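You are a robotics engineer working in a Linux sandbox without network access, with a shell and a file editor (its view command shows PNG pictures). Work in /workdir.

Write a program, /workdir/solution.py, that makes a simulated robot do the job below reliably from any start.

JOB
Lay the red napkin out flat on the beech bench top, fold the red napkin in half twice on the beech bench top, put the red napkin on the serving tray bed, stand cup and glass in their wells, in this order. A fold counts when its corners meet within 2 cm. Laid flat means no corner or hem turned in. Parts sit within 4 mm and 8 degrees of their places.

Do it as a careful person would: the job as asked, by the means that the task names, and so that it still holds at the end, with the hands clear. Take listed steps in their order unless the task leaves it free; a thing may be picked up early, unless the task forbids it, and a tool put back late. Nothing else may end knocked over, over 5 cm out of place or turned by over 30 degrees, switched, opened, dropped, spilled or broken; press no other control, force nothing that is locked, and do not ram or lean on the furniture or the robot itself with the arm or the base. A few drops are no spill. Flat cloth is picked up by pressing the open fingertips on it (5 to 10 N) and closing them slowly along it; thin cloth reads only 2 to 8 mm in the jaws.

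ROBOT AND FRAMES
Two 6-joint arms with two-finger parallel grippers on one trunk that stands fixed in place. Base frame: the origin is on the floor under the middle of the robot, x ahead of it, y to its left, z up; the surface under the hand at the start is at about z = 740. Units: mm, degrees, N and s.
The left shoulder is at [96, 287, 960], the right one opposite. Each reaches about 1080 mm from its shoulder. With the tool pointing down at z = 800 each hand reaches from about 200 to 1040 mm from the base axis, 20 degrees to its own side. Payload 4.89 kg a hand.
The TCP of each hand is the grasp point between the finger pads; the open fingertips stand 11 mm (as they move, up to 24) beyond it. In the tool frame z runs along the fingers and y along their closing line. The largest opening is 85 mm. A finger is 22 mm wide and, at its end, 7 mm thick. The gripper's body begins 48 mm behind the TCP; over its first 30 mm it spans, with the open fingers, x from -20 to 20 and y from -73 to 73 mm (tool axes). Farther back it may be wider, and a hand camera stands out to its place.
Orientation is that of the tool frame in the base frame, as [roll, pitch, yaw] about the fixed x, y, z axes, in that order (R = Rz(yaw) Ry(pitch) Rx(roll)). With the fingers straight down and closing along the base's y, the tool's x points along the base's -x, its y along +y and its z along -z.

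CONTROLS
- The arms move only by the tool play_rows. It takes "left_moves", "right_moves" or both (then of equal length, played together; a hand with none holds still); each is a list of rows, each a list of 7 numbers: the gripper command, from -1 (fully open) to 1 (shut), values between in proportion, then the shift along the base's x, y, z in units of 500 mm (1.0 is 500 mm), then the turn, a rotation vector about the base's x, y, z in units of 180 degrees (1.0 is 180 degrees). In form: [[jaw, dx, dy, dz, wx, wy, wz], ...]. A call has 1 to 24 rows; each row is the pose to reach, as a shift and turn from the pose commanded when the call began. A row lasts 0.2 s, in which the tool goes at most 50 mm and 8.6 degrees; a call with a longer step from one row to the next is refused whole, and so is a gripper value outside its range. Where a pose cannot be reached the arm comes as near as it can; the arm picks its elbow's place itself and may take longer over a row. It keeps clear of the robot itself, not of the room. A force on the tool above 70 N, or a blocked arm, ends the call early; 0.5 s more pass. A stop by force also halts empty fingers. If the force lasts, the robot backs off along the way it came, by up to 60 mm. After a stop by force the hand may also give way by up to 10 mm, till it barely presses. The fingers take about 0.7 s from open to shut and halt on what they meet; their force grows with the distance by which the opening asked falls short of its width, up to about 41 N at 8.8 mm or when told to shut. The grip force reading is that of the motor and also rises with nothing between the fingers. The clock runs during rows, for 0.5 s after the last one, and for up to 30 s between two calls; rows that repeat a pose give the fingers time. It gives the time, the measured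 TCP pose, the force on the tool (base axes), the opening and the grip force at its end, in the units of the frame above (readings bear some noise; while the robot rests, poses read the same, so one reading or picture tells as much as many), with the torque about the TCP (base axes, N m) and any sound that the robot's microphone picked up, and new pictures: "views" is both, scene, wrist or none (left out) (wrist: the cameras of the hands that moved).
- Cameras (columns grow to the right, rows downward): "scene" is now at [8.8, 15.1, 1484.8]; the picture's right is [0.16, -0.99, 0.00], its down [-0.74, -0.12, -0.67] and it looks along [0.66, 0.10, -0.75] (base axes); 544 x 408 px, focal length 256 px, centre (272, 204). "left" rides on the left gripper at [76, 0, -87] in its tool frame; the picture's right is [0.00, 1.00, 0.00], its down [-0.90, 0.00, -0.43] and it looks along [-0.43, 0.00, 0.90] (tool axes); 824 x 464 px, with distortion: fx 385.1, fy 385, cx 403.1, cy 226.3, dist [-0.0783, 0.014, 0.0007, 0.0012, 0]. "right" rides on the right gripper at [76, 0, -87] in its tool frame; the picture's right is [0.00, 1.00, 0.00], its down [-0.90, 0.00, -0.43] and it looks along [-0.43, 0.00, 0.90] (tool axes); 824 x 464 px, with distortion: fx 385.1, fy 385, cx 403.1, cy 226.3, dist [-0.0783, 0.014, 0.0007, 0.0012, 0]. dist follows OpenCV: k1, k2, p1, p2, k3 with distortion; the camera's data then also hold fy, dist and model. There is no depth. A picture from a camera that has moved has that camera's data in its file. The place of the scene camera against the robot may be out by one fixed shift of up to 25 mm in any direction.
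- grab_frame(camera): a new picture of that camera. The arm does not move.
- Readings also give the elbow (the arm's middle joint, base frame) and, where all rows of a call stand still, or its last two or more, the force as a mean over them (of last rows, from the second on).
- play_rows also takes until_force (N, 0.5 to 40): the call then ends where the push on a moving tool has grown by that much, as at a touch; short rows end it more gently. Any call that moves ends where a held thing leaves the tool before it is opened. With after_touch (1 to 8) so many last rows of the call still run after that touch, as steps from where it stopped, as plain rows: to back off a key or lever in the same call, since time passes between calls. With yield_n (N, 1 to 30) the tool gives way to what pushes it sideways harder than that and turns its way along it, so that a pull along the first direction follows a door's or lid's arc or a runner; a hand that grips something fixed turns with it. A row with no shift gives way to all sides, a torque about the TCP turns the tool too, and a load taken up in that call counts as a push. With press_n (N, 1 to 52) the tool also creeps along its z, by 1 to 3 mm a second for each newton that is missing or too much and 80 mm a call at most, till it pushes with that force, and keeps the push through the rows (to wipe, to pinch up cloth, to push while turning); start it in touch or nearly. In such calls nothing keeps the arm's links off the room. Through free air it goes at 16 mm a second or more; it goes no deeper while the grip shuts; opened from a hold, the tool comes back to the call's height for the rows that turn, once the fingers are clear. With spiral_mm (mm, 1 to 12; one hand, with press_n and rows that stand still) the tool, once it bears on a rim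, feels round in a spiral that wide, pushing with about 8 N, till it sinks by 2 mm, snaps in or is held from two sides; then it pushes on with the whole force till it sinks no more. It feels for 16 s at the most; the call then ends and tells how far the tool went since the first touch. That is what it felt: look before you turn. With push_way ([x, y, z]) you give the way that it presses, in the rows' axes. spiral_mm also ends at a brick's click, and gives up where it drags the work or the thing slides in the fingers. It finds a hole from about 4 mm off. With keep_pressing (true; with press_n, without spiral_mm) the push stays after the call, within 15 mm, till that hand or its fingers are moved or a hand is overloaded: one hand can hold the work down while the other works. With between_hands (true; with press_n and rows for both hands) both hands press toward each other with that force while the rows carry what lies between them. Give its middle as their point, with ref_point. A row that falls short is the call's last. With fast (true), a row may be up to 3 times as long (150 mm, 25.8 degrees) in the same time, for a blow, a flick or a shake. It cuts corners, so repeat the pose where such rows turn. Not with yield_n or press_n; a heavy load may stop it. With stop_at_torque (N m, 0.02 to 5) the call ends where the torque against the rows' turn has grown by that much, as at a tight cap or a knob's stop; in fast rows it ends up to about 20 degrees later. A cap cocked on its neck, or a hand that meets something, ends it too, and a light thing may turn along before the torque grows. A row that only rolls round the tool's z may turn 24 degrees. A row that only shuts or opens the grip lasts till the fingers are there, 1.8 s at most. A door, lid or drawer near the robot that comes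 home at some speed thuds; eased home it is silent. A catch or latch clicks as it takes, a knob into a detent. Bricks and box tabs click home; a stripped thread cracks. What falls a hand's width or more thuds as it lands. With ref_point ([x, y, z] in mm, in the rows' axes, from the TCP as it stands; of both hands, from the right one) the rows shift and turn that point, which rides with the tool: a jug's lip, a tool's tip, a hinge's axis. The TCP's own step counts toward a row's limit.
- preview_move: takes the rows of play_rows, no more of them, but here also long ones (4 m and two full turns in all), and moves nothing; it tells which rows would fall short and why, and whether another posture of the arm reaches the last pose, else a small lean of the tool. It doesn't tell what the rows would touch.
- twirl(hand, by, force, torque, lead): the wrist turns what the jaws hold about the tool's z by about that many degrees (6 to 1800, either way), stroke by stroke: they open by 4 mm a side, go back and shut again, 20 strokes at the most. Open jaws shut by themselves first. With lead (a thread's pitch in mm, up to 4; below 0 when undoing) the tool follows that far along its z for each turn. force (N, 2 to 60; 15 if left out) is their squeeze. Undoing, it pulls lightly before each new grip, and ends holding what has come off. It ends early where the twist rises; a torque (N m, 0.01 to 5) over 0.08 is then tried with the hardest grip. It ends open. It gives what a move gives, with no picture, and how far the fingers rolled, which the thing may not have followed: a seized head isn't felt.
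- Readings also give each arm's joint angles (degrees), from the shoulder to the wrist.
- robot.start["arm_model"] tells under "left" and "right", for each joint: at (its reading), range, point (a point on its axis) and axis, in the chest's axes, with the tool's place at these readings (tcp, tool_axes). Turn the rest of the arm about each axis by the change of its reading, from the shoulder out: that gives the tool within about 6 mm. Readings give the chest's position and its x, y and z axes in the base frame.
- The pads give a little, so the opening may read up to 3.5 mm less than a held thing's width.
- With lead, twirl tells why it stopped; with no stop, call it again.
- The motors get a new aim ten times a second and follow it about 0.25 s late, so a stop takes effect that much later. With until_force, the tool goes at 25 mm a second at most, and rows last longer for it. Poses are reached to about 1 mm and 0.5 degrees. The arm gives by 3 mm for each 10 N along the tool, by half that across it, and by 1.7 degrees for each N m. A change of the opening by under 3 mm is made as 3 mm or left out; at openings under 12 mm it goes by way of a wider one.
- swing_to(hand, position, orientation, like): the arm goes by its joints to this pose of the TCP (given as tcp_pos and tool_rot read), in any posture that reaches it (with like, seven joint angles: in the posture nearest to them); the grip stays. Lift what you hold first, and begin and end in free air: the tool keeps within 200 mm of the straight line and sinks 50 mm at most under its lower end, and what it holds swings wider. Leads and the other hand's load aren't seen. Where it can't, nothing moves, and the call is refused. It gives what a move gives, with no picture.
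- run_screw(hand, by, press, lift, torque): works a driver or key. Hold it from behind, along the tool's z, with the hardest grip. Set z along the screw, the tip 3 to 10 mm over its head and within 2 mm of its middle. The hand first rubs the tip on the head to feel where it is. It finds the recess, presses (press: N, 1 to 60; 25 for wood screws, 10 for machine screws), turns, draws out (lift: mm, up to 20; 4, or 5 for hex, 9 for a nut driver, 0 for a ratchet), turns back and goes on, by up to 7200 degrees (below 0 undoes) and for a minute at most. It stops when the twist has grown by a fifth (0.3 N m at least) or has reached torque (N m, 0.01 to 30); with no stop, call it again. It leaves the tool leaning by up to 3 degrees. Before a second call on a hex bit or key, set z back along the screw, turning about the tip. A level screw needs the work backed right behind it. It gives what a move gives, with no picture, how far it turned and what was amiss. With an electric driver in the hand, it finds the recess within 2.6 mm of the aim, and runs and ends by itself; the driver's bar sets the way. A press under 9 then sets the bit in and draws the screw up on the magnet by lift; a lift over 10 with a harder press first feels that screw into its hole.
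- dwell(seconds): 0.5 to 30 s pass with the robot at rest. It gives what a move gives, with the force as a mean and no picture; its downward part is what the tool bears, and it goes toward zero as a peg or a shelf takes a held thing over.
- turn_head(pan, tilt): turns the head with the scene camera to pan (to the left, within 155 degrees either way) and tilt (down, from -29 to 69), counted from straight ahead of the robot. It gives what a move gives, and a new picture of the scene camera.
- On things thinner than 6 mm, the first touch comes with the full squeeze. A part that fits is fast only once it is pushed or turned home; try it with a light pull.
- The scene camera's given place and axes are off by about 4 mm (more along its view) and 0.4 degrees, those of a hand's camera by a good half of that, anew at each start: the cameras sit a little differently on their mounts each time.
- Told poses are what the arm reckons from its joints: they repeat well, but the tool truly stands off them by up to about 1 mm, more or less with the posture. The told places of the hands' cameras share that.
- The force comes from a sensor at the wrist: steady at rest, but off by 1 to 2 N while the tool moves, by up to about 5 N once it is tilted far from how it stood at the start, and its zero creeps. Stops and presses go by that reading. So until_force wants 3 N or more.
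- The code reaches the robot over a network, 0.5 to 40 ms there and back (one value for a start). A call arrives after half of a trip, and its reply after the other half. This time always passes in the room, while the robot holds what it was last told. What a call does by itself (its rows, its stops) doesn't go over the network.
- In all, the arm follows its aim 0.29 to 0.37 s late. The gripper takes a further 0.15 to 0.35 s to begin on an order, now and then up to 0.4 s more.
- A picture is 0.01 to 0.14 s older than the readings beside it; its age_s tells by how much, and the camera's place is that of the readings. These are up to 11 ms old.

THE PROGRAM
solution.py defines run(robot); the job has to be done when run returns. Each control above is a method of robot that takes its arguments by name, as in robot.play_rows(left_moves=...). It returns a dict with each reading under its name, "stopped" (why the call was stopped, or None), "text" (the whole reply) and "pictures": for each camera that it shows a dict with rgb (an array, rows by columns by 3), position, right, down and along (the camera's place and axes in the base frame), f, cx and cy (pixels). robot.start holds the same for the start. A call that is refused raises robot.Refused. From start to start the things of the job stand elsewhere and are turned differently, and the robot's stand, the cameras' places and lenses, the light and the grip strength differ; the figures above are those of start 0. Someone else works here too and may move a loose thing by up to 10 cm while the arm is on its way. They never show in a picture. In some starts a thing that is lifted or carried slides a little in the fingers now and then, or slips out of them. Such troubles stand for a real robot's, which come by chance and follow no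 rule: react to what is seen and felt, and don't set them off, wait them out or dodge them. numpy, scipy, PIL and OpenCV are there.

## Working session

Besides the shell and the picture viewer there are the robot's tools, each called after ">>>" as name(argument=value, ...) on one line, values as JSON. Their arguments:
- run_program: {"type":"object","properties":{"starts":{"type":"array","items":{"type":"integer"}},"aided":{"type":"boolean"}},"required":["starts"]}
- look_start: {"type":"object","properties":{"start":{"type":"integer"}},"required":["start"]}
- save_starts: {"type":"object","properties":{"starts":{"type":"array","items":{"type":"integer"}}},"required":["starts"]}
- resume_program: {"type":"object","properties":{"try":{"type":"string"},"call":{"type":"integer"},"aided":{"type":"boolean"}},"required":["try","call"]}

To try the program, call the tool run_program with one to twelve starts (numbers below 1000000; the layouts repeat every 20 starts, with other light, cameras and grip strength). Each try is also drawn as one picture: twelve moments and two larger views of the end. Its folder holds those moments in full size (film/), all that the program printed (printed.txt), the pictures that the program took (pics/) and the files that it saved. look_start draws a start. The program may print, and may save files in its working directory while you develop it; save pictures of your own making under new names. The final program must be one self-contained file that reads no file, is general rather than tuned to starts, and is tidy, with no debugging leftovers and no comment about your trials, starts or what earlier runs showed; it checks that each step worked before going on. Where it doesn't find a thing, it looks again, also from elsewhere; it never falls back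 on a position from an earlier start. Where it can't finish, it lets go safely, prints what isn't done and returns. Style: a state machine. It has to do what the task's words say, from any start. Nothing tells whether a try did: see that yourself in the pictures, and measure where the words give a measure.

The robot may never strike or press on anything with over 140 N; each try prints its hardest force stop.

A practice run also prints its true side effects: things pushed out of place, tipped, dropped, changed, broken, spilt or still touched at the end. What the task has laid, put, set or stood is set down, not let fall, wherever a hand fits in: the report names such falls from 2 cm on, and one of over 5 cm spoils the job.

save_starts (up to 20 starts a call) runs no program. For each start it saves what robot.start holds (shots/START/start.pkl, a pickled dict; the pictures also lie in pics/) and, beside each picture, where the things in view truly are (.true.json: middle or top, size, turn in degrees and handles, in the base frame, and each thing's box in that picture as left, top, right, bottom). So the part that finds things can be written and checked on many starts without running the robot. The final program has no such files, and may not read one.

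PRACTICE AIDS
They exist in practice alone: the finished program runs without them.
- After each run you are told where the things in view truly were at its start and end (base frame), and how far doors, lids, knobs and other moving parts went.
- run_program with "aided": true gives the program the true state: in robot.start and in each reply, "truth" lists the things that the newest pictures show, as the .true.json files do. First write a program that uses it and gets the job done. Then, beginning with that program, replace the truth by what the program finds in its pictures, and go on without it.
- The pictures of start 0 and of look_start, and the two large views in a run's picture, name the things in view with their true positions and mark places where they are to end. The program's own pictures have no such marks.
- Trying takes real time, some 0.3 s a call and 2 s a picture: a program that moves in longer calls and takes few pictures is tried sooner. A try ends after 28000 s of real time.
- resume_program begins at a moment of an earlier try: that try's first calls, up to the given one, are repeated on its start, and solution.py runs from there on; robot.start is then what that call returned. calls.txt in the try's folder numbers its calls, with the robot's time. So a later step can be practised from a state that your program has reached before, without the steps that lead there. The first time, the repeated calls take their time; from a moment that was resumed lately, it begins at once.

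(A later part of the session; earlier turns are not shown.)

View /workdir/dev/m.png

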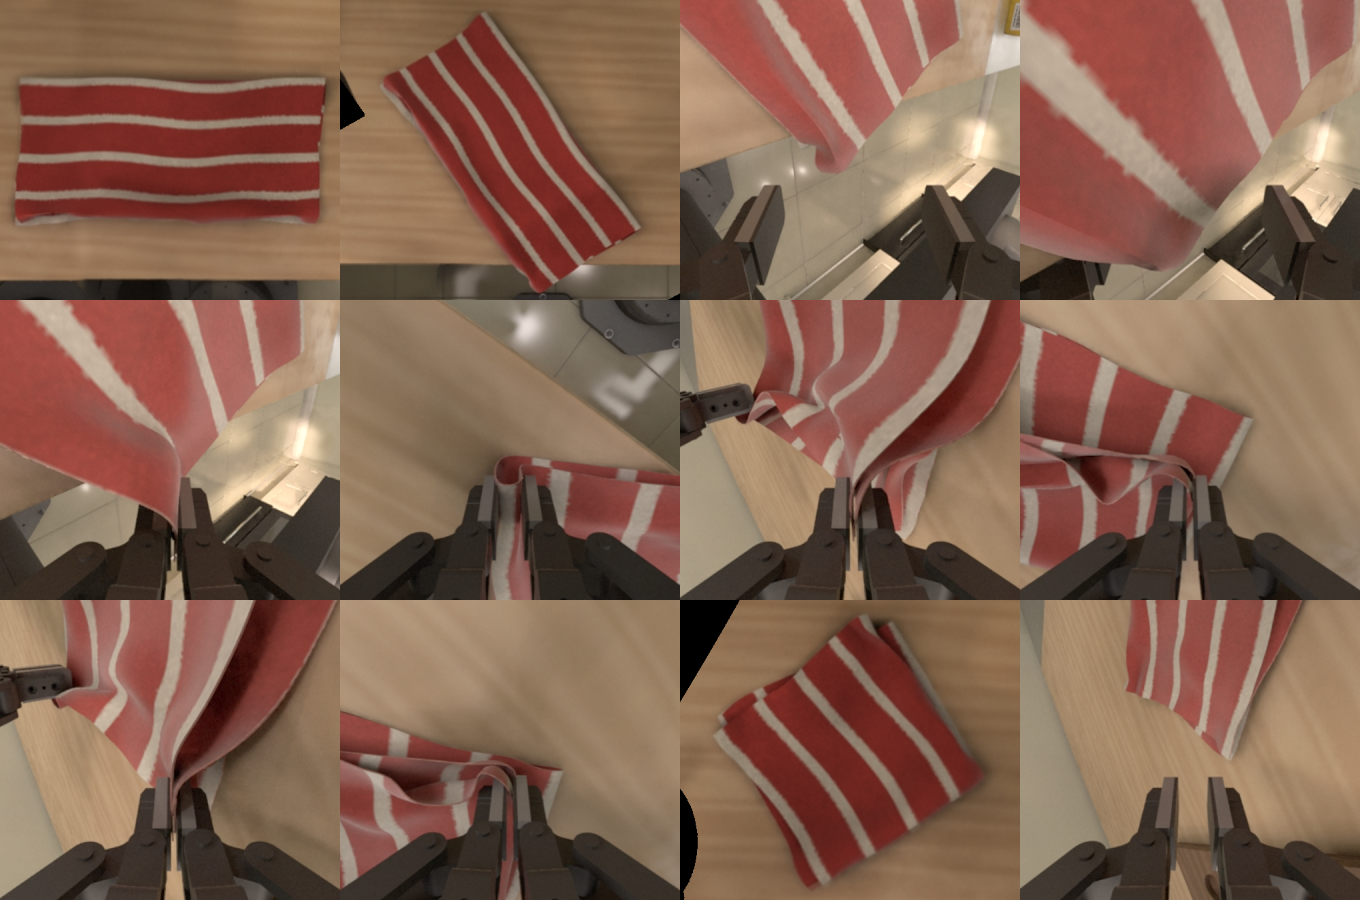

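```bash
cd /workdir; wc -l src/*.py; cat build.sh; cat src/a_motion.py
```

```text
   339 src/a_motion.py
   427 src/b_vision.py
   216 src/c_plan.py
   360 src/d_skills.py
    29 src/dev.py
   351 src/e_job.py
    52 src/x_base.py
    21 src/x_c1.py
    34 src/x_common.py
     5 src/x_e1.py
    27 src/x_e2.py
     6 src/x_e3.py
    13 src/x_e4.py
     8 src/x_e5.py
    12 src/x_e6.py
    17 src/x_f1.py
    11 src/x_f2.py
     8 src/x_f3.py
    19 src/x_f4.py
     4 src/x_f5.py
    18 src/x_f6.py
    17 src/x_g1.py
    16 src/x_g2.py
    15 src/x_g3.py
    44 src/x_h.py
    17 src/x_i1.py
    42 src/x_k.py
     2 src/x_k1.py
     2 src/x_k2.py
    36 src/x_m1.py
    39 src/x_n.py
    36 src/x_o.py
    15 src/x_p1.py
    15 src/x_p2.py
    54 src/x_q.py
    58 src/x_r.py
    67 src/x_s.py
    21 src/x_s1.py
    46 src/x_t.py
    26 src/x_u.py
    35 src/x_v.py
    45 src/x_w.py
    20 src/x_y.py
    51 src/x_z.py
    21 src/x_z1.py
  2717 total
#!/bin/sh
cd /workdir/src
if [ "$1" = final ]; then cat head.py a_motion.py b_vision.py c_plan.py d_skills.py e_job.py | grep -v '#dev$' > ../solution.py
else cat a_motion.py dev.py b_vision.py c_plan.py d_skills.py e_job.py $1 > ../solution.py; fi
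python3 -m py_compile ../solution.py
import collections
import contextlib
import itertools

import cv2
import numpy as np
from scipy import ndimage, optimize
from scipy.spatial.distance import cdist
from scipy.spatial.transform import Rotation

HANDS = ("left", "right")
SIDE = {"left": 1, "right": -1}
BENCH_Z = 740.0
TIP = 24.0          # from the TCP to the ends of the shut fingers
OPEN = 85.0
NAPKIN = 350.0      # the length of its hems
HOVER = 60.0        # from where the fingers come down on cloth
UP = np.array([0.0, 0.0, 1.0])


class Setback(Exception):
    """A step did not work; the state machine looks again and decides anew."""


class Missed(Setback):
    """A pinch came up empty and has been opened again."""


# ------------------------------------------------------------------ geometry

def unit(v):
    v = np.asarray(v, float)
    return v / max(np.linalg.norm(v), 1e-9)


def norm(v):
    return float(np.linalg.norm(v))


def bearing(v):
    return float(np.degrees(np.arctan2(v[1], v[0])))


def heading(degrees):
    return np.array([np.cos(np.radians(degrees)), np.sin(np.radians(degrees))])


def left_of(v):
    return np.array([-v[1], v[0]])


def wrap(degrees, period=360.0):
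    return (degrees + period / 2) % period - period / 2


def other(hand):
    return HANDS[hand == "left"]


def pose(xy, height, yaw, lean=(0.0, 0.0)):
    """A hand's pose: where the shut fingertips are (height over the bench), the way its
    camera faces (the jaws close across it), and the degrees the fingertips swing along x and y."""
    return np.array([xy[0], xy[1], BENCH_Z + height, yaw, lean[0], lean[1]], float)


def shifted(p, xy=(0.0, 0.0), up=0.0):
    return p + [xy[0], xy[1], up, 0, 0, 0]


def at_height(p, height):
    return shifted(p, up=BENCH_Z + height - p[2])


def height_of(p):
    return p[2] - BENCH_Z


def middle_of(poses):
    return np.mean([p[:2] for p in poses.values()], axis=0)


def turned(v, degrees):
    c, s = heading(degrees)
    return c * v + s * left_of(v)


def tool_axes(p):
    c, s = heading(p[3])
    upright = np.array([[-c, -s, 0.0], [-s, c, 0.0], [0.0, 0.0, -1.0]])
    return cv2.Rodrigues(np.radians([p[5], -p[4], 0.0]))[0] @ upright


# ------------------------------------------------------------------ the arms' shape

class Arm:
    """Where the links of one arm stand for a pose of its hand."""
    UPPER, FORE, OFFSET, WRIST, TOOL = 425.0, 392.0, 134.0, 100.0, 242.0
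    SILL_Z, SILL_DEPTH = 960.0, 65.0
    walls = np.array([np.inf, np.inf])      # behind the bench and to its left, once it has been seen

    def __init__(self, hand, p):
        self.side, self.p, self.axes = SIDE[hand], p, tool_axes(p)
        self.base = self.base_of(hand)
        z = self.axes[:, 2]
        self.wrist = p[:3] - (TIP + self.TOOL) * z
        out = (self.wrist - self.base)[:2]
        self.azimuth = bearing(out) + self.side * np.degrees(
            np.arcsin(min(1.0, self.OFFSET / norm(out))))
        c, s = heading(self.azimuth)
        self.ahead, self.across = np.array([c, s, 0.0]), np.array([-s, c, 0.0])
        self.knuckle = unit([-z[2] * c, -z[2] * s, z[0] * c + z[1] * s])
        end = self.wrist - self.WRIST * self.knuckle - self.base
        self.span = np.array([end @ self.ahead, end[2]])
        roll = bearing([-self.axes[:, 0] @ self.knuckle, self.axes[:, 1] @ -self.knuckle])
        self.roll = p[3] - self.azimuth + wrap(roll - p[3] + self.azimuth)

    @staticmethod
    def base_of(hand):
        return np.array([60.0, 420.0 * SIDE[hand], 960.0])

    def spare_reach(self):
        return min(self.UPPER + self.FORE - 8 - norm(self.span), self.span[0] - 170)

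    def is_possible(self):
        x, y, z = self.axes[2]
        lowest = min(80 * x - 125 * z - 20 * abs(y) - 32, -80 * z - 52 * abs(y) - 20)
        return (self.spare_reach() >= 0 and abs(self.roll) <= 171 and height_of(self.p) + lowest > 16
                and self.clears_walls())

    def clears_walls(self):
        if np.all(self.wrist[:2] < self.walls - 330):
            return True
        centres, radii = self.spheres()
        room = self.walls - centres[:, :2] - radii[:, None]
        room[np.abs(centres[:, 2] - self.SILL_Z) < radii + 45, 1] -= self.SILL_DEPTH
        return room.min() > 15

    def spheres(self):
        """Centres and radii of balls that together cover the forearm, wrist, gripper and camera."""
        x, y, z = self.axes.T
        d = min(norm(self.span), self.UPPER + self.FORE)
        rise = bearing(self.span) + np.degrees(np.arccos(np.clip(
            (d * d + self.UPPER ** 2 - self.FORE ** 2) / (2 * d * self.UPPER), -1, 1)))
        c, s = heading(rise)
        elbow = self.base + self.UPPER * (c * self.ahead + s * UP)
        inward = -self.side * self.across
        end = self.base + self.span[0] * self.ahead + self.span[1] * UP
        joint, tip = end + self.OFFSET * inward, self.p[:3]
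        rods = [(elbow, elbow + 150 * inward, 60, 4), (elbow, end, 46, 10),
                (end - 25 * inward, joint, 44, 5), (joint - 25 * self.knuckle, self.wrist, 44, 4),
                (self.wrist - 25 * z, tip - 115 * z, 44, 6),
                (tip - 80 * z - 52 * y, tip - 80 * z + 52 * y, 24, 4),
                (tip - 40 * z - 35 * y, tip - 40 * z + 35 * y, 18, 3),
                (tip - 125 * z + 80 * x - 20 * y, tip - 125 * z + 80 * x + 20 * y, 32, 2)]
        centres = [a + (b - a) * np.linspace(0, 1, n)[:, None] for a, b, _, n in rods]
        return np.vstack(centres), np.concatenate([[r] * n for _, _, r, n in rods])


def clearance(left, right):
    (a, ra), (b, rb) = Arm("left", left).spheres(), Arm("right", right).spheres()
    return float((cdist(a, b) - ra[:, None] - rb).min())


def room_beside(hand, p, poses):
    """The clearance between the arms with this hand at p and the other one where poses has it."""
    return clearance(**{**poses, hand: p})


def within_reach(hand, p, most=40.0):
    """The pose itself, or with the fingers swung as far as the arm needs to get there and keep off the wall."""
    swings = np.arange(0.0, most + 1, 4.0)[:, None]
    out = p[:2] - Arm.base_of(hand)[:2]
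    reaching = p + swings * np.r_[0, 0, 0, 0, unit(out) * np.sign(norm(out) - 500)]
    p = next((q for q in reaching if Arm(hand, q).spare_reach() >= 6), p)
    return next((q for q in p + swings * [0, 0, 0, 0, 0, 1] if Arm(hand, q).clears_walls()), p)


def nearest_yaw(hand, p, period=360.0, prefer=None):
    """The same grip, turned by whole periods so that the wrist stays within its range."""
    middle = Arm(hand, p).azimuth
    yaws = [y for y in p[3] + period * np.arange(-8, 9) if abs(y - middle) <= 162]
    prefer = middle if prefer is None else prefer
    q = p.copy()
    q[3] = min(yaws, key=lambda y: abs(y - prefer)) if yaws else middle + wrap(p[3] - middle)
    return q


def looking_down(xy, height, yaw, back=12.0):
    """The pose that holds the hand's camera at this height over xy, with the fingers swung back out of its view."""
    p = pose(xy, height, yaw, -back * heading(yaw))
    p[:3] -= tool_axes(p) @ [76.0, 0.0, -87.0 - TIP]
    return p


# ------------------------------------------------------------------ moving

class Hands:
    """Moves both hands along straight legs, after checking reach and the room between the arms."""
    ROOM, TRAVEL_HEIGHT = 15.0, 120.0
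    REST = {h: pose((430, 480 * SIDE[h]), 320, 0) for h in HANDS}

    def __init__(self, robot):
        self.robot, self.reading = robot, dict(robot.start)
        self.jaw = {h: min(self.gap(h), OPEN) if self.gap(h) > 12 else 0.0 for h in HANDS}
        self.holding = {h: None for h in HANDS}
        self.mounting = {h: np.zeros(4) for h in HANDS}

    def call(self, control, **arguments):
        try:
            reply = getattr(self.robot, control)(**arguments)
        except self.robot.Refused as refusal:
            raise Setback(f"refused: {refusal}") from None
        self.reading.update(reply)
        return reply

    def gap(self, hand):
        return self.reading[hand + "_finger_gap"]

    def force(self, hand):
        return np.array(self.reading[hand + "_force"], float)

    def pose(self, hand):
        axes = Rotation.from_euler("xyz", self.reading[hand + "_tool_rot"], degrees=True).as_matrix()
        z = axes[:, 2]
        lean = unit(z[:2]) * np.degrees(np.arccos(np.clip(-z[2], -1, 1)))
        upright = cv2.Rodrigues(np.radians([-lean[1], lean[0], 0.0]))[0] @ axes
        p = np.r_[self.reading[hand + "_tcp_pos"] + TIP * z, bearing(-upright[:, 0]), lean]
        arm = Arm(hand, p)
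        p[3] += wrap(arm.roll) - arm.roll
        return p

    def poses(self):
        return {h: self.pose(h) for h in HANDS}

    def picture(self, hand):
        picture = Picture(self.call("grab_frame", camera=hand)["pictures"][hand], self.mounting[hand])
        picture.hide_fingers(self.gap(hand))
        picture.hide_arm(Arm(other(hand), self.pose(other(hand))))
        return picture

    @staticmethod
    def rows(start, ways, step):
        """For each hand the poses, row by row, that lead from start through its waypoints."""
        rows, last = {h: [] for h in ways}, dict(start)
        for goals in zip(*ways.values()):
            changes = {h: goal - last[h] for h, goal in zip(ways, goals)}
            count = int(np.ceil(max(max((norm(c[:3]) + 0.42 * norm(c[4:])) / step,
                                        (abs(c[3]) + norm(c[4:])) / 7.5, 1) for c in changes.values())))
            for h, change in changes.items():
                rows[h] += [last[h] + change * k / count for k in range(1, count + 1)]
                last[h] = rows[h][-1]
        return rows

    @classmethod
    def is_free(cls, start, ways, step=45.0):
        rows = cls.rows(start, ways, step)
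        least = min(cls.ROOM, clearance(start["left"], start["right"]) - 1)
        for poses in zip(*rows.values()):
            now = {**start, **dict(zip(rows, poses))}
            if not all(norm(now[h] - start[h]) < 25 or Arm(h, now[h]).is_possible() for h in rows):
                return False
            if clearance(now["left"], now["right"]) < least:
                return False
        return True

    def play(self, rows, gaps, **options):
        """Plays rows of poses and openings; tells whether a touch ended them."""
        total = len(next(iter(rows.values())))
        for first in range(0, total, 24):
            moves = {}
            for h in rows:
                now = self.pose(h)
                axes = tool_axes(now)
                moves[h + "_moves"] = []
                for p, gap in zip(rows[h][first:first + 24], gaps[h][first:first + 24]):
                    goal = tool_axes(p)
                    shift = (p[:3] - TIP * goal[:, 2]) - (now[:3] - TIP * axes[:, 2])
                    turn = Rotation.from_matrix(goal @ axes.T).as_rotvec()
                    moves[h + "_moves"].append([1 - 2 * gap / OPEN, *shift / 500, *turn / np.pi])
                    self.jaw[h] = gap
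            reply = self.call("play_rows", **moves, **options)
            if reply["stopped"] and "until_force" in options:
                return True
            if reply["stopped"]:
                raise Setback(f"stopped: {reply['stopped']}")
            if any(norm(self.pose(h)[:2] - rows[h][:first + 24][-1][:2]) > 15 for h in rows):
                raise Setback("a hand fell short of its aim")
        return False

    def move(self, ways, step=42.0, gap=None, short=False, **options):
        """Takes each hand named in ways through its list of poses; a short move up or down is always made."""
        start = self.poses()
        if not short and not self.is_free(start, ways):
            log('NOT FREE', start, ways)  #dev
            raise Setback("the way is out of reach or too near the other arm")
        rows = self.rows(start, ways, step)
        gaps = {h: [self.jaw[h] if gap is None else gap] * len(rows[h]) for h in rows}
        return self.play(rows, gaps, **options)

    def overhead(self, hand, first, last, bend):
        """Up, across and down; with a bend, the arm swings round at its first or its last reach."""
        ends = [at_height(p, max(height_of(p), self.TRAVEL_HEIGHT)) for p in (first, last)]
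        if bend is not None:
            base, via = Arm.base_of(hand)[:2], np.mean(ends, axis=0)
            via[:2] = base + norm(ends[bend][:2] - base) * unit(ends[1 - bend][:2] - base)
            ends.insert(1, via)
        return [within_reach(hand, p) for p in ends] + [last]

    def route(self, goals, start=None):
        """The moves that take empty hands to their goals, high over the bench; None if there are none."""
        start = start or self.poses()
        idle = {h: self.REST[h] for h in HANDS if h not in goals and not self.holding[h]}
        rests = {h: self.REST[h] for h in goals}
        singly = [{h: goal} for h, goal in goals.items()]
        orders = [[goals], [{**goals, **idle}], [idle, goals], singly, singly[::-1],
                  [{**rests, **idle}, goals], [rests, *singly], [rests, *singly[::-1]]]
        for bend, order in itertools.product((None, 0, 1), orders):
            now, moves = dict(start), []
            for stage in filter(None, order):
                moves.append({h: self.overhead(h, now[h], goal, bend) for h, goal in stage.items()})
                if not self.is_free(now, moves[-1]):
                    break
                now.update(stage)
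            else:
                return moves
        return None

    def travel(self, goals, gap=OPEN):
        moves = self.route(goals)
        if moves is None:
            log('NO ROUTE', self.poses(), goals)  #dev
            raise Setback("no free way for the hands")
        for ways in moves:
            self.move(ways, step=48.0, gap=gap)

    def grip(self, hands, openings, **options):
        """Runs the jaws through these openings where the hands stand."""
        return self.play({h: [self.pose(h)] * len(openings) for h in hands},
                         {h: list(openings) for h in hands}, **options)
```

```bash
cd /workdir; cat src/b_vision.py
```

```text
# ------------------------------------------------------------------ pictures and maps

# Mixtures of the logarithms of red, green and blue; all but the first ignore the light's strength.
GREY, TAN, WARM, ORANGE, RED = np.float32([[0.3, 0.4, 0.3], [1, -1, 0], [1, 0, -1], [0, 1, -1], [1, -2, 1]])


class Grid:
    """A level raster over the bench; rows run along x and columns along y."""

    def __init__(self, low, high, cell):
        self.low, self.cell = np.asarray(low, float), cell
        self.shape = tuple(np.ceil((np.asarray(high) - self.low) / cell).astype(int))

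    @classmethod
    def around(cls, xy, half, cell):
        return cls(np.asarray(xy[:2]) - half, np.asarray(xy[:2]) + half, cell)

    def xy(self, index):
        return self.low + np.asarray(index, float) * self.cell

    def points(self):
        return self.xy(np.moveaxis(np.indices(self.shape), 0, -1))

    def sample(self, image, xy, outside=0.0):
        index = np.moveaxis((np.asarray(xy) - self.low) / self.cell, -1, 0)
        return ndimage.map_coordinates(image, index.reshape(2, -1), np.float32, order=1,
                                       cval=outside).reshape(index.shape[1:])

    def blur(self, image, mm):
        return cv2.GaussianBlur(image.astype(np.float32), (0, 0), mm / self.cell)

    def spread(self, image, mask, mm):
        """The local mean of the image over the mask, carried on to where the mask is not."""
        shrink = max(1.0, mm / self.cell / 3)
        small = [cv2.resize(np.float32(part), None, fx=1 / shrink, fy=1 / shrink, interpolation=cv2.INTER_AREA)
                 for part in (image * mask, mask)]
        total, share = [ndimage.gaussian_filter(part, mm / self.cell / shrink) + 1e-3 * part.mean()
                        for part in small]
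        return cv2.resize(total / (share + 1e-12), self.shape[::-1])

    def peak(self, image):
        return self.xy(np.unravel_index(np.argmax(image), self.shape))

    def morph(self, mask, operation, mm):
        size = 2 * max(1, round(mm / self.cell)) + 1
        disc = cv2.getStructuringElement(cv2.MORPH_ELLIPSE, (size, size))
        return cv2.morphologyEx(mask.astype(np.uint8), operation, disc) > 0

    def depth(self, mask, border=True):
        """How far each cell of the mask lies from what is not in it."""
        padded = np.pad(mask, 1, constant_values=not border).astype(np.uint8)
        return cv2.distanceTransform(padded, cv2.DIST_L2, 5)[1:-1, 1:-1] * self.cell

    def outline(self, mask):
        contours = cv2.findContours(mask.astype(np.uint8), cv2.RETR_EXTERNAL, cv2.CHAIN_APPROX_NONE)[0]
        return self.xy(max(contours, key=cv2.contourArea)[:, 0, ::-1])

    def area(self, mask):
        return float(mask.sum() * self.cell ** 2)


class Picture:
    """A hand camera's picture, with the parts that show the robot itself marked as hidden."""

    def __init__(self, data, mounting=np.zeros(4)):
        self.rgb = np.asarray(data["rgb"], np.float32)
        self.axes = np.array([data["right"], data["down"], data["along"]], float)
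        self.origin = data["position"] + mounting[:2] @ self.axes[:2]
        self.axes = cv2.Rodrigues(np.array([mounting[3], -mounting[2], 0.0]))[0] @ self.axes
        self.focus = np.array([data["f"], data.get("fy", data["f"])])
        self.centre = np.array([data["cx"], data["cy"]], float)
        self.lens = data.get("dist", [0.0] * 5)
        self.clear = np.ones(self.rgb.shape[:2], np.uint8)

    def project(self, points):
        seen = (points - self.origin) @ self.axes.T
        x, y = np.moveaxis(np.clip(seen[..., :2] / np.maximum(seen[..., 2:], 1.0), -1.6, 1.6), -1, 0)
        k1, k2, p1, p2, k3 = self.lens
        r2 = x * x + y * y
        gain = 1 + r2 * (k1 + r2 * (k2 + r2 * k3))
        bent = np.stack([x * gain + 2 * p1 * x * y + p2 * (r2 + 2 * x * x),
                         y * gain + p1 * (r2 + 2 * y * y) + 2 * p2 * x * y], -1)
        return bent * self.focus + self.centre

    def hide_fingers(self, gap):
        height, width = self.clear.shape
        inner, top = 1.75 * gap - 14, 258 + 0.2 * gap
        for side in (-1, 1):
            shape = [(inner, top), (inner + 65, top), (inner + 140, top + 75), (inner + 340, height),
                     (inner, height)]
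            cv2.fillPoly(self.clear, [np.int32([(self.centre[0] + side * u, v) for u, v in shape])], 0)

    def hide_arm(self, arm):
        for centre, radius in zip(*arm.spheres()):
            distance = (centre - self.origin) @ self.axes[2]
            if distance > 0.6 * norm(centre - self.origin):
                size = self.focus[0] * (radius + 12) * norm(centre - self.origin) / distance ** 2
                cv2.circle(self.clear, tuple(self.project(centre).astype(int).tolist()), int(size), 0, -1)

    def on_plane(self, xy, height):
        """The colours at these points of a level plane, and a weight that is 0 where they are unseen."""
        points = np.dstack([xy, np.full(xy.shape[:2], BENCH_Z + height)])
        pixels = self.project(points).astype(np.float32)
        colours = cv2.remap(self.rgb, pixels, None, cv2.INTER_LINEAR, borderMode=cv2.BORDER_REPLICATE)
        room = cv2.distanceTransform(np.pad(self.clear, 1), cv2.DIST_L2, 3)[1:-1, 1:-1]
        room = np.clip(cv2.remap(room, pixels, None, cv2.INTER_LINEAR) - 2, 0, 30) / 30
        return colours, room * (300 / np.linalg.norm(points - self.origin, axis=-1)) ** 3


class Map:
    """Pictures laid onto one level plane, as logarithms of their colours."""

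    def __init__(self, pictures, grid, height):
        views = [picture.on_plane(grid.points(), height) for picture in pictures]
        self.views = [(np.log(colours + 6), weight ** 3) for colours, weight in views if weight.any()]
        self.total = sum((weight for _, weight in self.views), np.zeros(grid.shape))
        self.grid, self.seen = grid, self.total > 0

    def blend(self, feature):
        """A feature, worked out for each picture alone and averaged in favour of the nearest."""
        parts = (feature(logs, weight > 0) * weight for logs, weight in self.views)
        return sum(parts, np.zeros(self.grid.shape)) / np.where(self.seen, self.total, 1.0)

    def mix(self, amounts):
        return self.blend(lambda logs, seen: logs @ amounts)

    def contrast(self, mm):
        """Brightness against that of the surroundings."""
        return self.blend(lambda logs, seen: logs @ GREY - self.grid.spread(logs @ GREY, seen, mm))

    def dark_lines(self):
        size = 2 * round(4 / self.grid.cell) + 1
        return self.blend(lambda logs, seen: ndimage.black_tophat(logs @ GREY, size))


# ------------------------------------------------------------------ bench, tray, cup and glass

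class Bench:
    """The bench top: the rectangle ahead of the robot over which the tan colour lasts."""

    def __init__(self, pictures):
        grid = Grid((160, -760), (1320, 1100), 4.0)
        view = Map(pictures, grid, 0.0)
        xs, ys = grid.points()[:, 0, 0], grid.points()[0, :, 1]
        tan = view.mix(TAN) * (view.mix(RED) < 0.25)

        def ends(places, band, inside):
            middle = np.searchsorted(places, inside)
            for way in (-1, 1):
                part = band[middle::way]
                drop = np.argmax(np.r_[np.median(part[:-5] - part[5:], axis=1) > 0.07, True])
                yield places[middle] + way * grid.cell * (drop + 3.5)

        near, far = ends(xs, (tan + 0.25 * view.mix(GREY))[:, (ys > -280) & (ys < 680)], 740)
        right, left = ends(ys, tan[(xs > near + 20) & (xs < near + 600)].T, 100)
        self.low, self.high = np.array([near, right]), np.array([far, left])
        if np.any(self.high - self.low < (500, 900)):
            raise Setback("the bench top was not made out")

    def depth(self, xy):
        return np.minimum(xy - self.low, self.high - xy).min(-1)

    def grid(self, cell):
        return Grid(self.low, self.high, cell)


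class Tray:
    """The serving tray; its first axis points from the bed to the wells."""
    HALF, HEIGHT, FLOOR, BED = np.array([165.0, 125.0]), 14.0, 6.0, (-42.0, 0.0)
    LABELS = ((84.0, 58.0), (84.0, -58.0))

    def __init__(self, centre, yaw):
        self.centre, self.yaw = np.array(centre, float), yaw
        self.axes = np.array([heading(yaw), heading(yaw + 90)])

    def at(self, local):
        return self.centre + np.asarray(local) @ self.axes

    def distance(self, xy):
        beyond = np.abs((xy - self.centre) @ self.axes.T) - self.HALF
        return np.linalg.norm(np.maximum(beyond, 0), axis=-1) + np.minimum(beyond.max(-1), 0)

    @classmethod
    def find(cls, pictures, bench):
        """Fits a rectangle that is darker inside along all its border, with lettering at one end."""
        grid = bench.grid(4.0)
        view = Map(pictures, grid, cls.HEIGHT)
        slopes = np.float32([view.blend(lambda logs, seen: np.gradient(logs @ GREY, axis=k)) for k in (0, 1)])
        slopes /= np.hypot(np.hypot(*slopes), 0.1)
        lettering = grid.blur(np.clip(view.contrast(5), 0, 0.4), 8)
        stencil, guesses = Grid.around((0, 0), 222, 4.0).points() + 2, []
        for yaw in range(0, 180, 2):
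            distance = cls((0, 0), yaw).distance(stencil)
            border = np.exp(-(distance / 5) ** 2)
            score = sum(cv2.filter2D(slope, -1, np.float32(normal * border / border.sum() / grid.cell),
                                     borderType=cv2.BORDER_CONSTANT)
                        for slope, normal in zip(slopes, np.gradient(distance)))
            for tray in (cls(grid.peak(score), yaw), cls(grid.peak(score), yaw + 180)):
                guesses.append((score.max() + 2 * grid.sample(lettering, tray.at(cls.LABELS)).min(), tray))
        score, tray = max(guesses, key=lambda guess: guess[0])
        log('  tray score', round(score, 2), max(g[0] for g in guesses if abs(wrap(g[1].yaw - tray.yaw)) > 20).round(2))  #dev
        if score < 0.3:
            raise Setback("the tray was not found")
        return tray


def trace_circle(grid, image, radius, near, within, gain=None, strict=True):
    """The centre of the circle along which the image, or the given function of its outward slope,
    is greatest; None if too little of it is round."""
    rays = heading(np.arange(0, 360, 5.0)).T
    radii = radius + np.arange(-4, 4.1, 0.25)

    def response(centres, radii):
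        points = centres[..., None, None, :] + rays[:, None] * radii[:, None]
        if gain is None:
            return grid.sample(image, points)
        outward = rays[:, None] * 0.75
        return gain(grid.sample(image, points + outward) - grid.sample(image, points - outward))

    centres = Grid.around(near, within, 1.0).points().reshape(-1, 2)
    scores = np.sqrt(np.maximum(response(centres, np.array([radius])), 0)).mean((1, 2))
    centre = centres[np.argmax(scores)]
    found = radii[np.argmax(response(centre, radii), axis=1)]
    terms = np.c_[rays, np.ones(len(rays))]
    fit = optimize.least_squares(lambda q: terms @ q - found, [0, 0, radius], loss="cauchy", f_scale=0.4)
    log('  circle', radius, fit.x.round(2), 'round', np.mean(np.abs(fit.fun) < 0.9).round(2))  #dev
    if np.mean(np.abs(fit.fun) < 0.9) > (0.55 if strict else 0.35) and abs(fit.x[2] - radius) < (2 if strict else 4):
        return centre + fit.x[:2]
    return None


class Vessel:
    """The cup or the glass: its rim, its well in the tray and where it was seen last."""

    def __init__(self, name, radius, height, well, well_radius):
        self.name, self.radius, self.height = name, radius, height
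        self.well, self.well_radius = well, well_radius
        self.xy, self.handle, self.floor = None, None, 0.0
        self.parked = self.served = False

    def trace_well(self, picture, near):
        grid = Grid.around(near, 65, 0.5)
        grey = grid.blur(Map([picture], grid, Tray.HEIGHT).mix(GREY), 0.5)
        return trace_circle(grid, grey, self.well_radius, near, 28, lambda slope: slope)


class Cup(Vessel):
    def __init__(self):
        super().__init__("cup", 28.0, 55.0, (119.0, 58.0), 19.2)

    def search(self, pictures, grid, allowed):
        orange = grid.blur(np.minimum(Map(pictures, grid, 0.8 * self.height).mix(ORANGE), 1.0), 16)
        orange = (orange - np.median(orange)) * allowed
        return grid.peak(orange) if orange.max() > 0.15 else None

    def trace(self, picture, near, strict=True):
        grid = Grid.around(near, 80, 0.5)
        view = Map([picture], grid, self.floor + self.height)
        tints = [grid.blur(view.mix(amounts), 0.5) for amounts in (TAN, ORANGE)]
        orange = np.minimum(np.hypot(*[tint - np.median(tint[view.seen]) for tint in tints]), 0.35)
        centre = trace_circle(grid, orange, self.radius, near, 27, lambda slope: -slope, strict)
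        if strict and centre is not None:
            angles = np.arange(0, 360, 3.0)
            spokes = centre + heading(angles).T[:, None] * np.arange(32, 44)[:, None]
            self.handle = angles[np.argmax(grid.sample(orange, spokes).mean(1))]
        return centre


class Glass(Vessel):
    def __init__(self):
        super().__init__("glass", 24.3, 76.0, (119.0, -58.0), 23.5)

    def search(self, pictures, grid, allowed):
        """A dark ring that is dark in each of its eighths."""
        lines = grid.blur(np.minimum(Map(pictures, grid, self.height).dark_lines(), 0.5), 1.5)
        stencil = Grid.around((0, 0), 20.5 * grid.cell, grid.cell).points() + grid.cell / 2
        ring = np.abs(np.linalg.norm(stencil, axis=-1) - self.radius) < 1.5
        eighth = np.floor(np.arctan2(stencil[..., 1], stencil[..., 0]) * 4 / np.pi) % 8
        arcs = [np.float32(ring & (eighth == k)) for k in range(8)]
        score = np.sort([cv2.filter2D(lines, -1, arc / arc.sum()) for arc in arcs], axis=0)[1] * allowed
        log('  glass score', score.max().round(3), (score * (np.linalg.norm(grid.points() - grid.peak(score), axis=-1) > 60)).max().round(3))  #dev
        return grid.peak(score) if score.max() > 0.07 else None

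    def trace(self, picture, near, strict=True):
        grid = Grid.around(near, 65, 0.5)
        lines = grid.blur(Map([picture], grid, self.floor + self.height).dark_lines(), 0.7)
        return trace_circle(grid, lines, self.radius, near, 27, strict=strict)


# ------------------------------------------------------------------ the napkin

class Cloth:
    """The napkin's outline: what is red, with the white stripes that adjoin it."""

    def __init__(self, pictures, bench, grid, height=2.0):
        self.grid = grid
        view = Map(pictures, grid, height)
        self.on_bench = bench.depth(grid.points()) > 3
        self.seen = view.seen & self.on_bench
        self.red = view.mix(RED) > 0.45
        mask = grid.morph(view.blend(self.likeness) > 0.5, cv2.MORPH_CLOSE, 2) & self.seen
        mask = grid.morph(ndimage.binary_fill_holes(mask), cv2.MORPH_OPEN, 1)
        labels, count = ndimage.label(mask)
        reds = ndimage.sum(self.red, labels, range(1, count + 1))
        if not count or reds.max() * grid.cell ** 2 < 1500:
            raise Setback("the napkin is not in view")
        self.mask = labels == 1 + np.argmax(reds)
        self.area, self.outline = grid.area(self.mask), grid.outline(self.mask)
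        self.centre = grid.points()[self.mask].mean(0)

    def likeness(self, logs, seen):
        """0 on the ground and 1 on the cloth."""
        grid, seen = self.grid, seen & self.on_bench
        red = grid.morph((logs @ RED > 0.45) & seen, cv2.MORPH_OPEN, 3)
        if not red.any():
            return np.zeros(grid.shape)
        away = grid.depth(~red, border=False)
        ground = seen & (away > 18)
        ground &= ~grid.morph(logs @ ORANGE > np.median(logs[ground] @ ORANGE) + 0.25, cv2.MORPH_DILATE, 5)
        base = grid.spread(logs @ RED, ground, 25)
        reddish = (logs @ RED - base) / np.maximum(grid.spread(logs @ RED, red, 15) - base, 0.5)
        pale = (grid.spread(logs @ WARM, ground, 25) - logs @ WARM) / 0.36
        bright = (logs[..., 2] - grid.spread(logs[..., 2], red, 15)) / 0.8
        on_dark = grid.spread(logs[..., 1], ground, 25) < grid.spread(logs[..., 1], red, 15) + 0.35
        white = np.where(on_dark, bright - 0.15, np.minimum(pale, bright))
        return (np.clip(1.25 * reddish - 0.125, 0, 1) + np.clip(1.25 * white - 0.125, 0, 1)) * (away < 20)

    def unseen_edge(self):
        """The points of the outline beyond which the napkin may go on out of view."""
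        blind = self.grid.morph(self.on_bench & ~self.seen, cv2.MORPH_DILATE, 5)
        return self.outline[self.grid.sample(np.float32(blind), self.outline, outside=1.0) > 0.5]

    def share_near(self, xy, radius):
        return self.grid.sample(self.grid.blur(self.mask, radius / 2), xy)

    def outward(self, xy, radius=40.0):
        """The direction in which the cloth ends at this point of its outline."""
        points = self.grid.points()[self.mask]
        return unit(xy - points[np.linalg.norm(points - xy, axis=1) < radius].mean(0))

    def border(self, xy, inward):
        """Where the line through xy in this direction first meets the cloth, as the mean over a finger's width."""
        line = xy + np.arange(-250, 250, 0.5)[:, None] * inward
        lines = line + np.arange(-10, 11, 2.5)[:, None, None] * left_of(inward)
        inside = self.grid.sample(np.float32(self.mask), lines) > 0.5
        firsts = inside.argmax(1)[inside.any(1)]
        return line[int(np.median(firsts))] if len(firsts) else xy

    def tips(self):
        """The outline's points, the likeliest corners first: those that are sharp and stand out beside a notch."""
        hull = cv2.convexHull(np.float32(self.outline))
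        notches = np.array([cv2.pointPolygonTest(hull, point.tolist(), True) for point in self.outline])
        standing_out = (notches * (cdist(self.outline, self.outline) < 60)).max(1)
        tips = []
        for point in self.outline[np.argsort(self.share_near(self.outline, 30) - standing_out / 200)]:
            if all(norm(point - tip) > 50 for tip in tips):
                tips.append(point)
        return tips

    def beside(self, tip, distance):
        """The two points of the outline that lie this far to either side of a tip."""
        ring = np.roll(self.outline, -np.argmin(np.linalg.norm(self.outline - tip, axis=1)), axis=0)
        far = np.flatnonzero(np.linalg.norm(ring - tip, axis=1) > distance)
        return [ring[far[0]], ring[far[-1]]] if len(far) else []

    def has_moved_in(self, picture):
        """Whether this picture's red matches the napkin's clearly better some way off than in place."""
        view = Map([picture], self.grid, 2.0)
        seen = view.seen & self.on_bench
        now = np.float32(np.where(view.mix(RED) > 0.45, 1, -1) * seen)
        reach = int(110 / self.grid.cell)
        before = np.pad(np.float32(np.where(self.red & self.mask, 1, -1)), reach, constant_values=-1)
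        agreement = cv2.matchTemplate(before, now, cv2.TM_CCORR) * self.grid.cell ** 2 / 2
        near = int(6 / self.grid.cell)
        in_place = agreement[reach - near:reach + near + 1, reach - near:reach + near + 1].max()
        log('  gain', round(agreement.max() - in_place), 'wrong', round(self.grid.area(seen) / 2 - in_place))  #dev
        return agreement.max() - in_place > 1500


class Quad:
    """An outline taken as four sides; side k runs anticlockwise from corner k to the next."""

    def __init__(self, cloth):
        outline = cloth.outline
        if cv2.contourArea(np.float32(outline), oriented=True) < 0:
            outline = outline[::-1]
        yaw = cv2.minAreaRect(np.float32(outline))[2]
        ends = [np.argmax(outline @ heading(yaw + 45 + 90 * k)) for k in range(4)]
        self.tips = outline[ends]
        self.edges = [outline[(a + np.arange((b - a) % len(outline) + 1)) % len(outline)]
                      for a, b in zip(ends, np.roll(ends, -1))]
        self.corners = np.array([self.meeting(k) for k in range(4)])
        self.bluntness = cdist(self.corners, outline).min(1)
        self.sides = np.linalg.norm(np.roll(self.corners, -1, 0) - self.corners, axis=1)
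        self.diagonals = np.linalg.norm(self.corners[:2] - self.corners[2:], axis=1)
        middles = [edge[len(edge) // 7:len(edge) - len(edge) // 7] for edge in self.edges]
        self.dents = np.array([((edge - self.corners[k]) @ left_of(self.along(k))).max()
                               for k, edge in enumerate(middles)])
        self.area, self.centre = cloth.area, self.corners.mean(0)

    def meeting(self, k):
        """Where the sides would meet if they ran on straight to this corner."""
        normals, offsets = [], []
        for edge in (self.edges[k - 1], self.edges[k]):
            distance = np.linalg.norm(edge - self.tips[k], axis=1)
            points = edge[(distance > 12) & (distance < 70)]
            if len(points) < 10:
                return self.tips[k]
            line = cv2.fitLine(np.float32(points), cv2.DIST_FAIR, 0, 0.01, 0.01).ravel()
            normals.append(left_of(line[:2]))
            offsets.append(normals[-1] @ line[2:])
        return np.linalg.solve(normals, offsets) if abs(np.linalg.det(normals)) > 0.4 else self.tips[k]

    def corner(self, k):
        return self.corners[k % 4]

    def along(self, k):
        return unit(self.corner(k + 1) - self.corner(k))

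    def on_side(self, k, share=0.5):
        """The outline's point across from this share of the way along a side."""
        aim = self.corner(k) + share * (self.corner(k + 1) - self.corner(k))
        edge, inward = self.edges[k % 4] - aim, left_of(self.along(k))
        near = np.argsort(np.abs(edge @ self.along(k)))[:15]
        return aim + inward * np.median(edge[near] @ inward)
```

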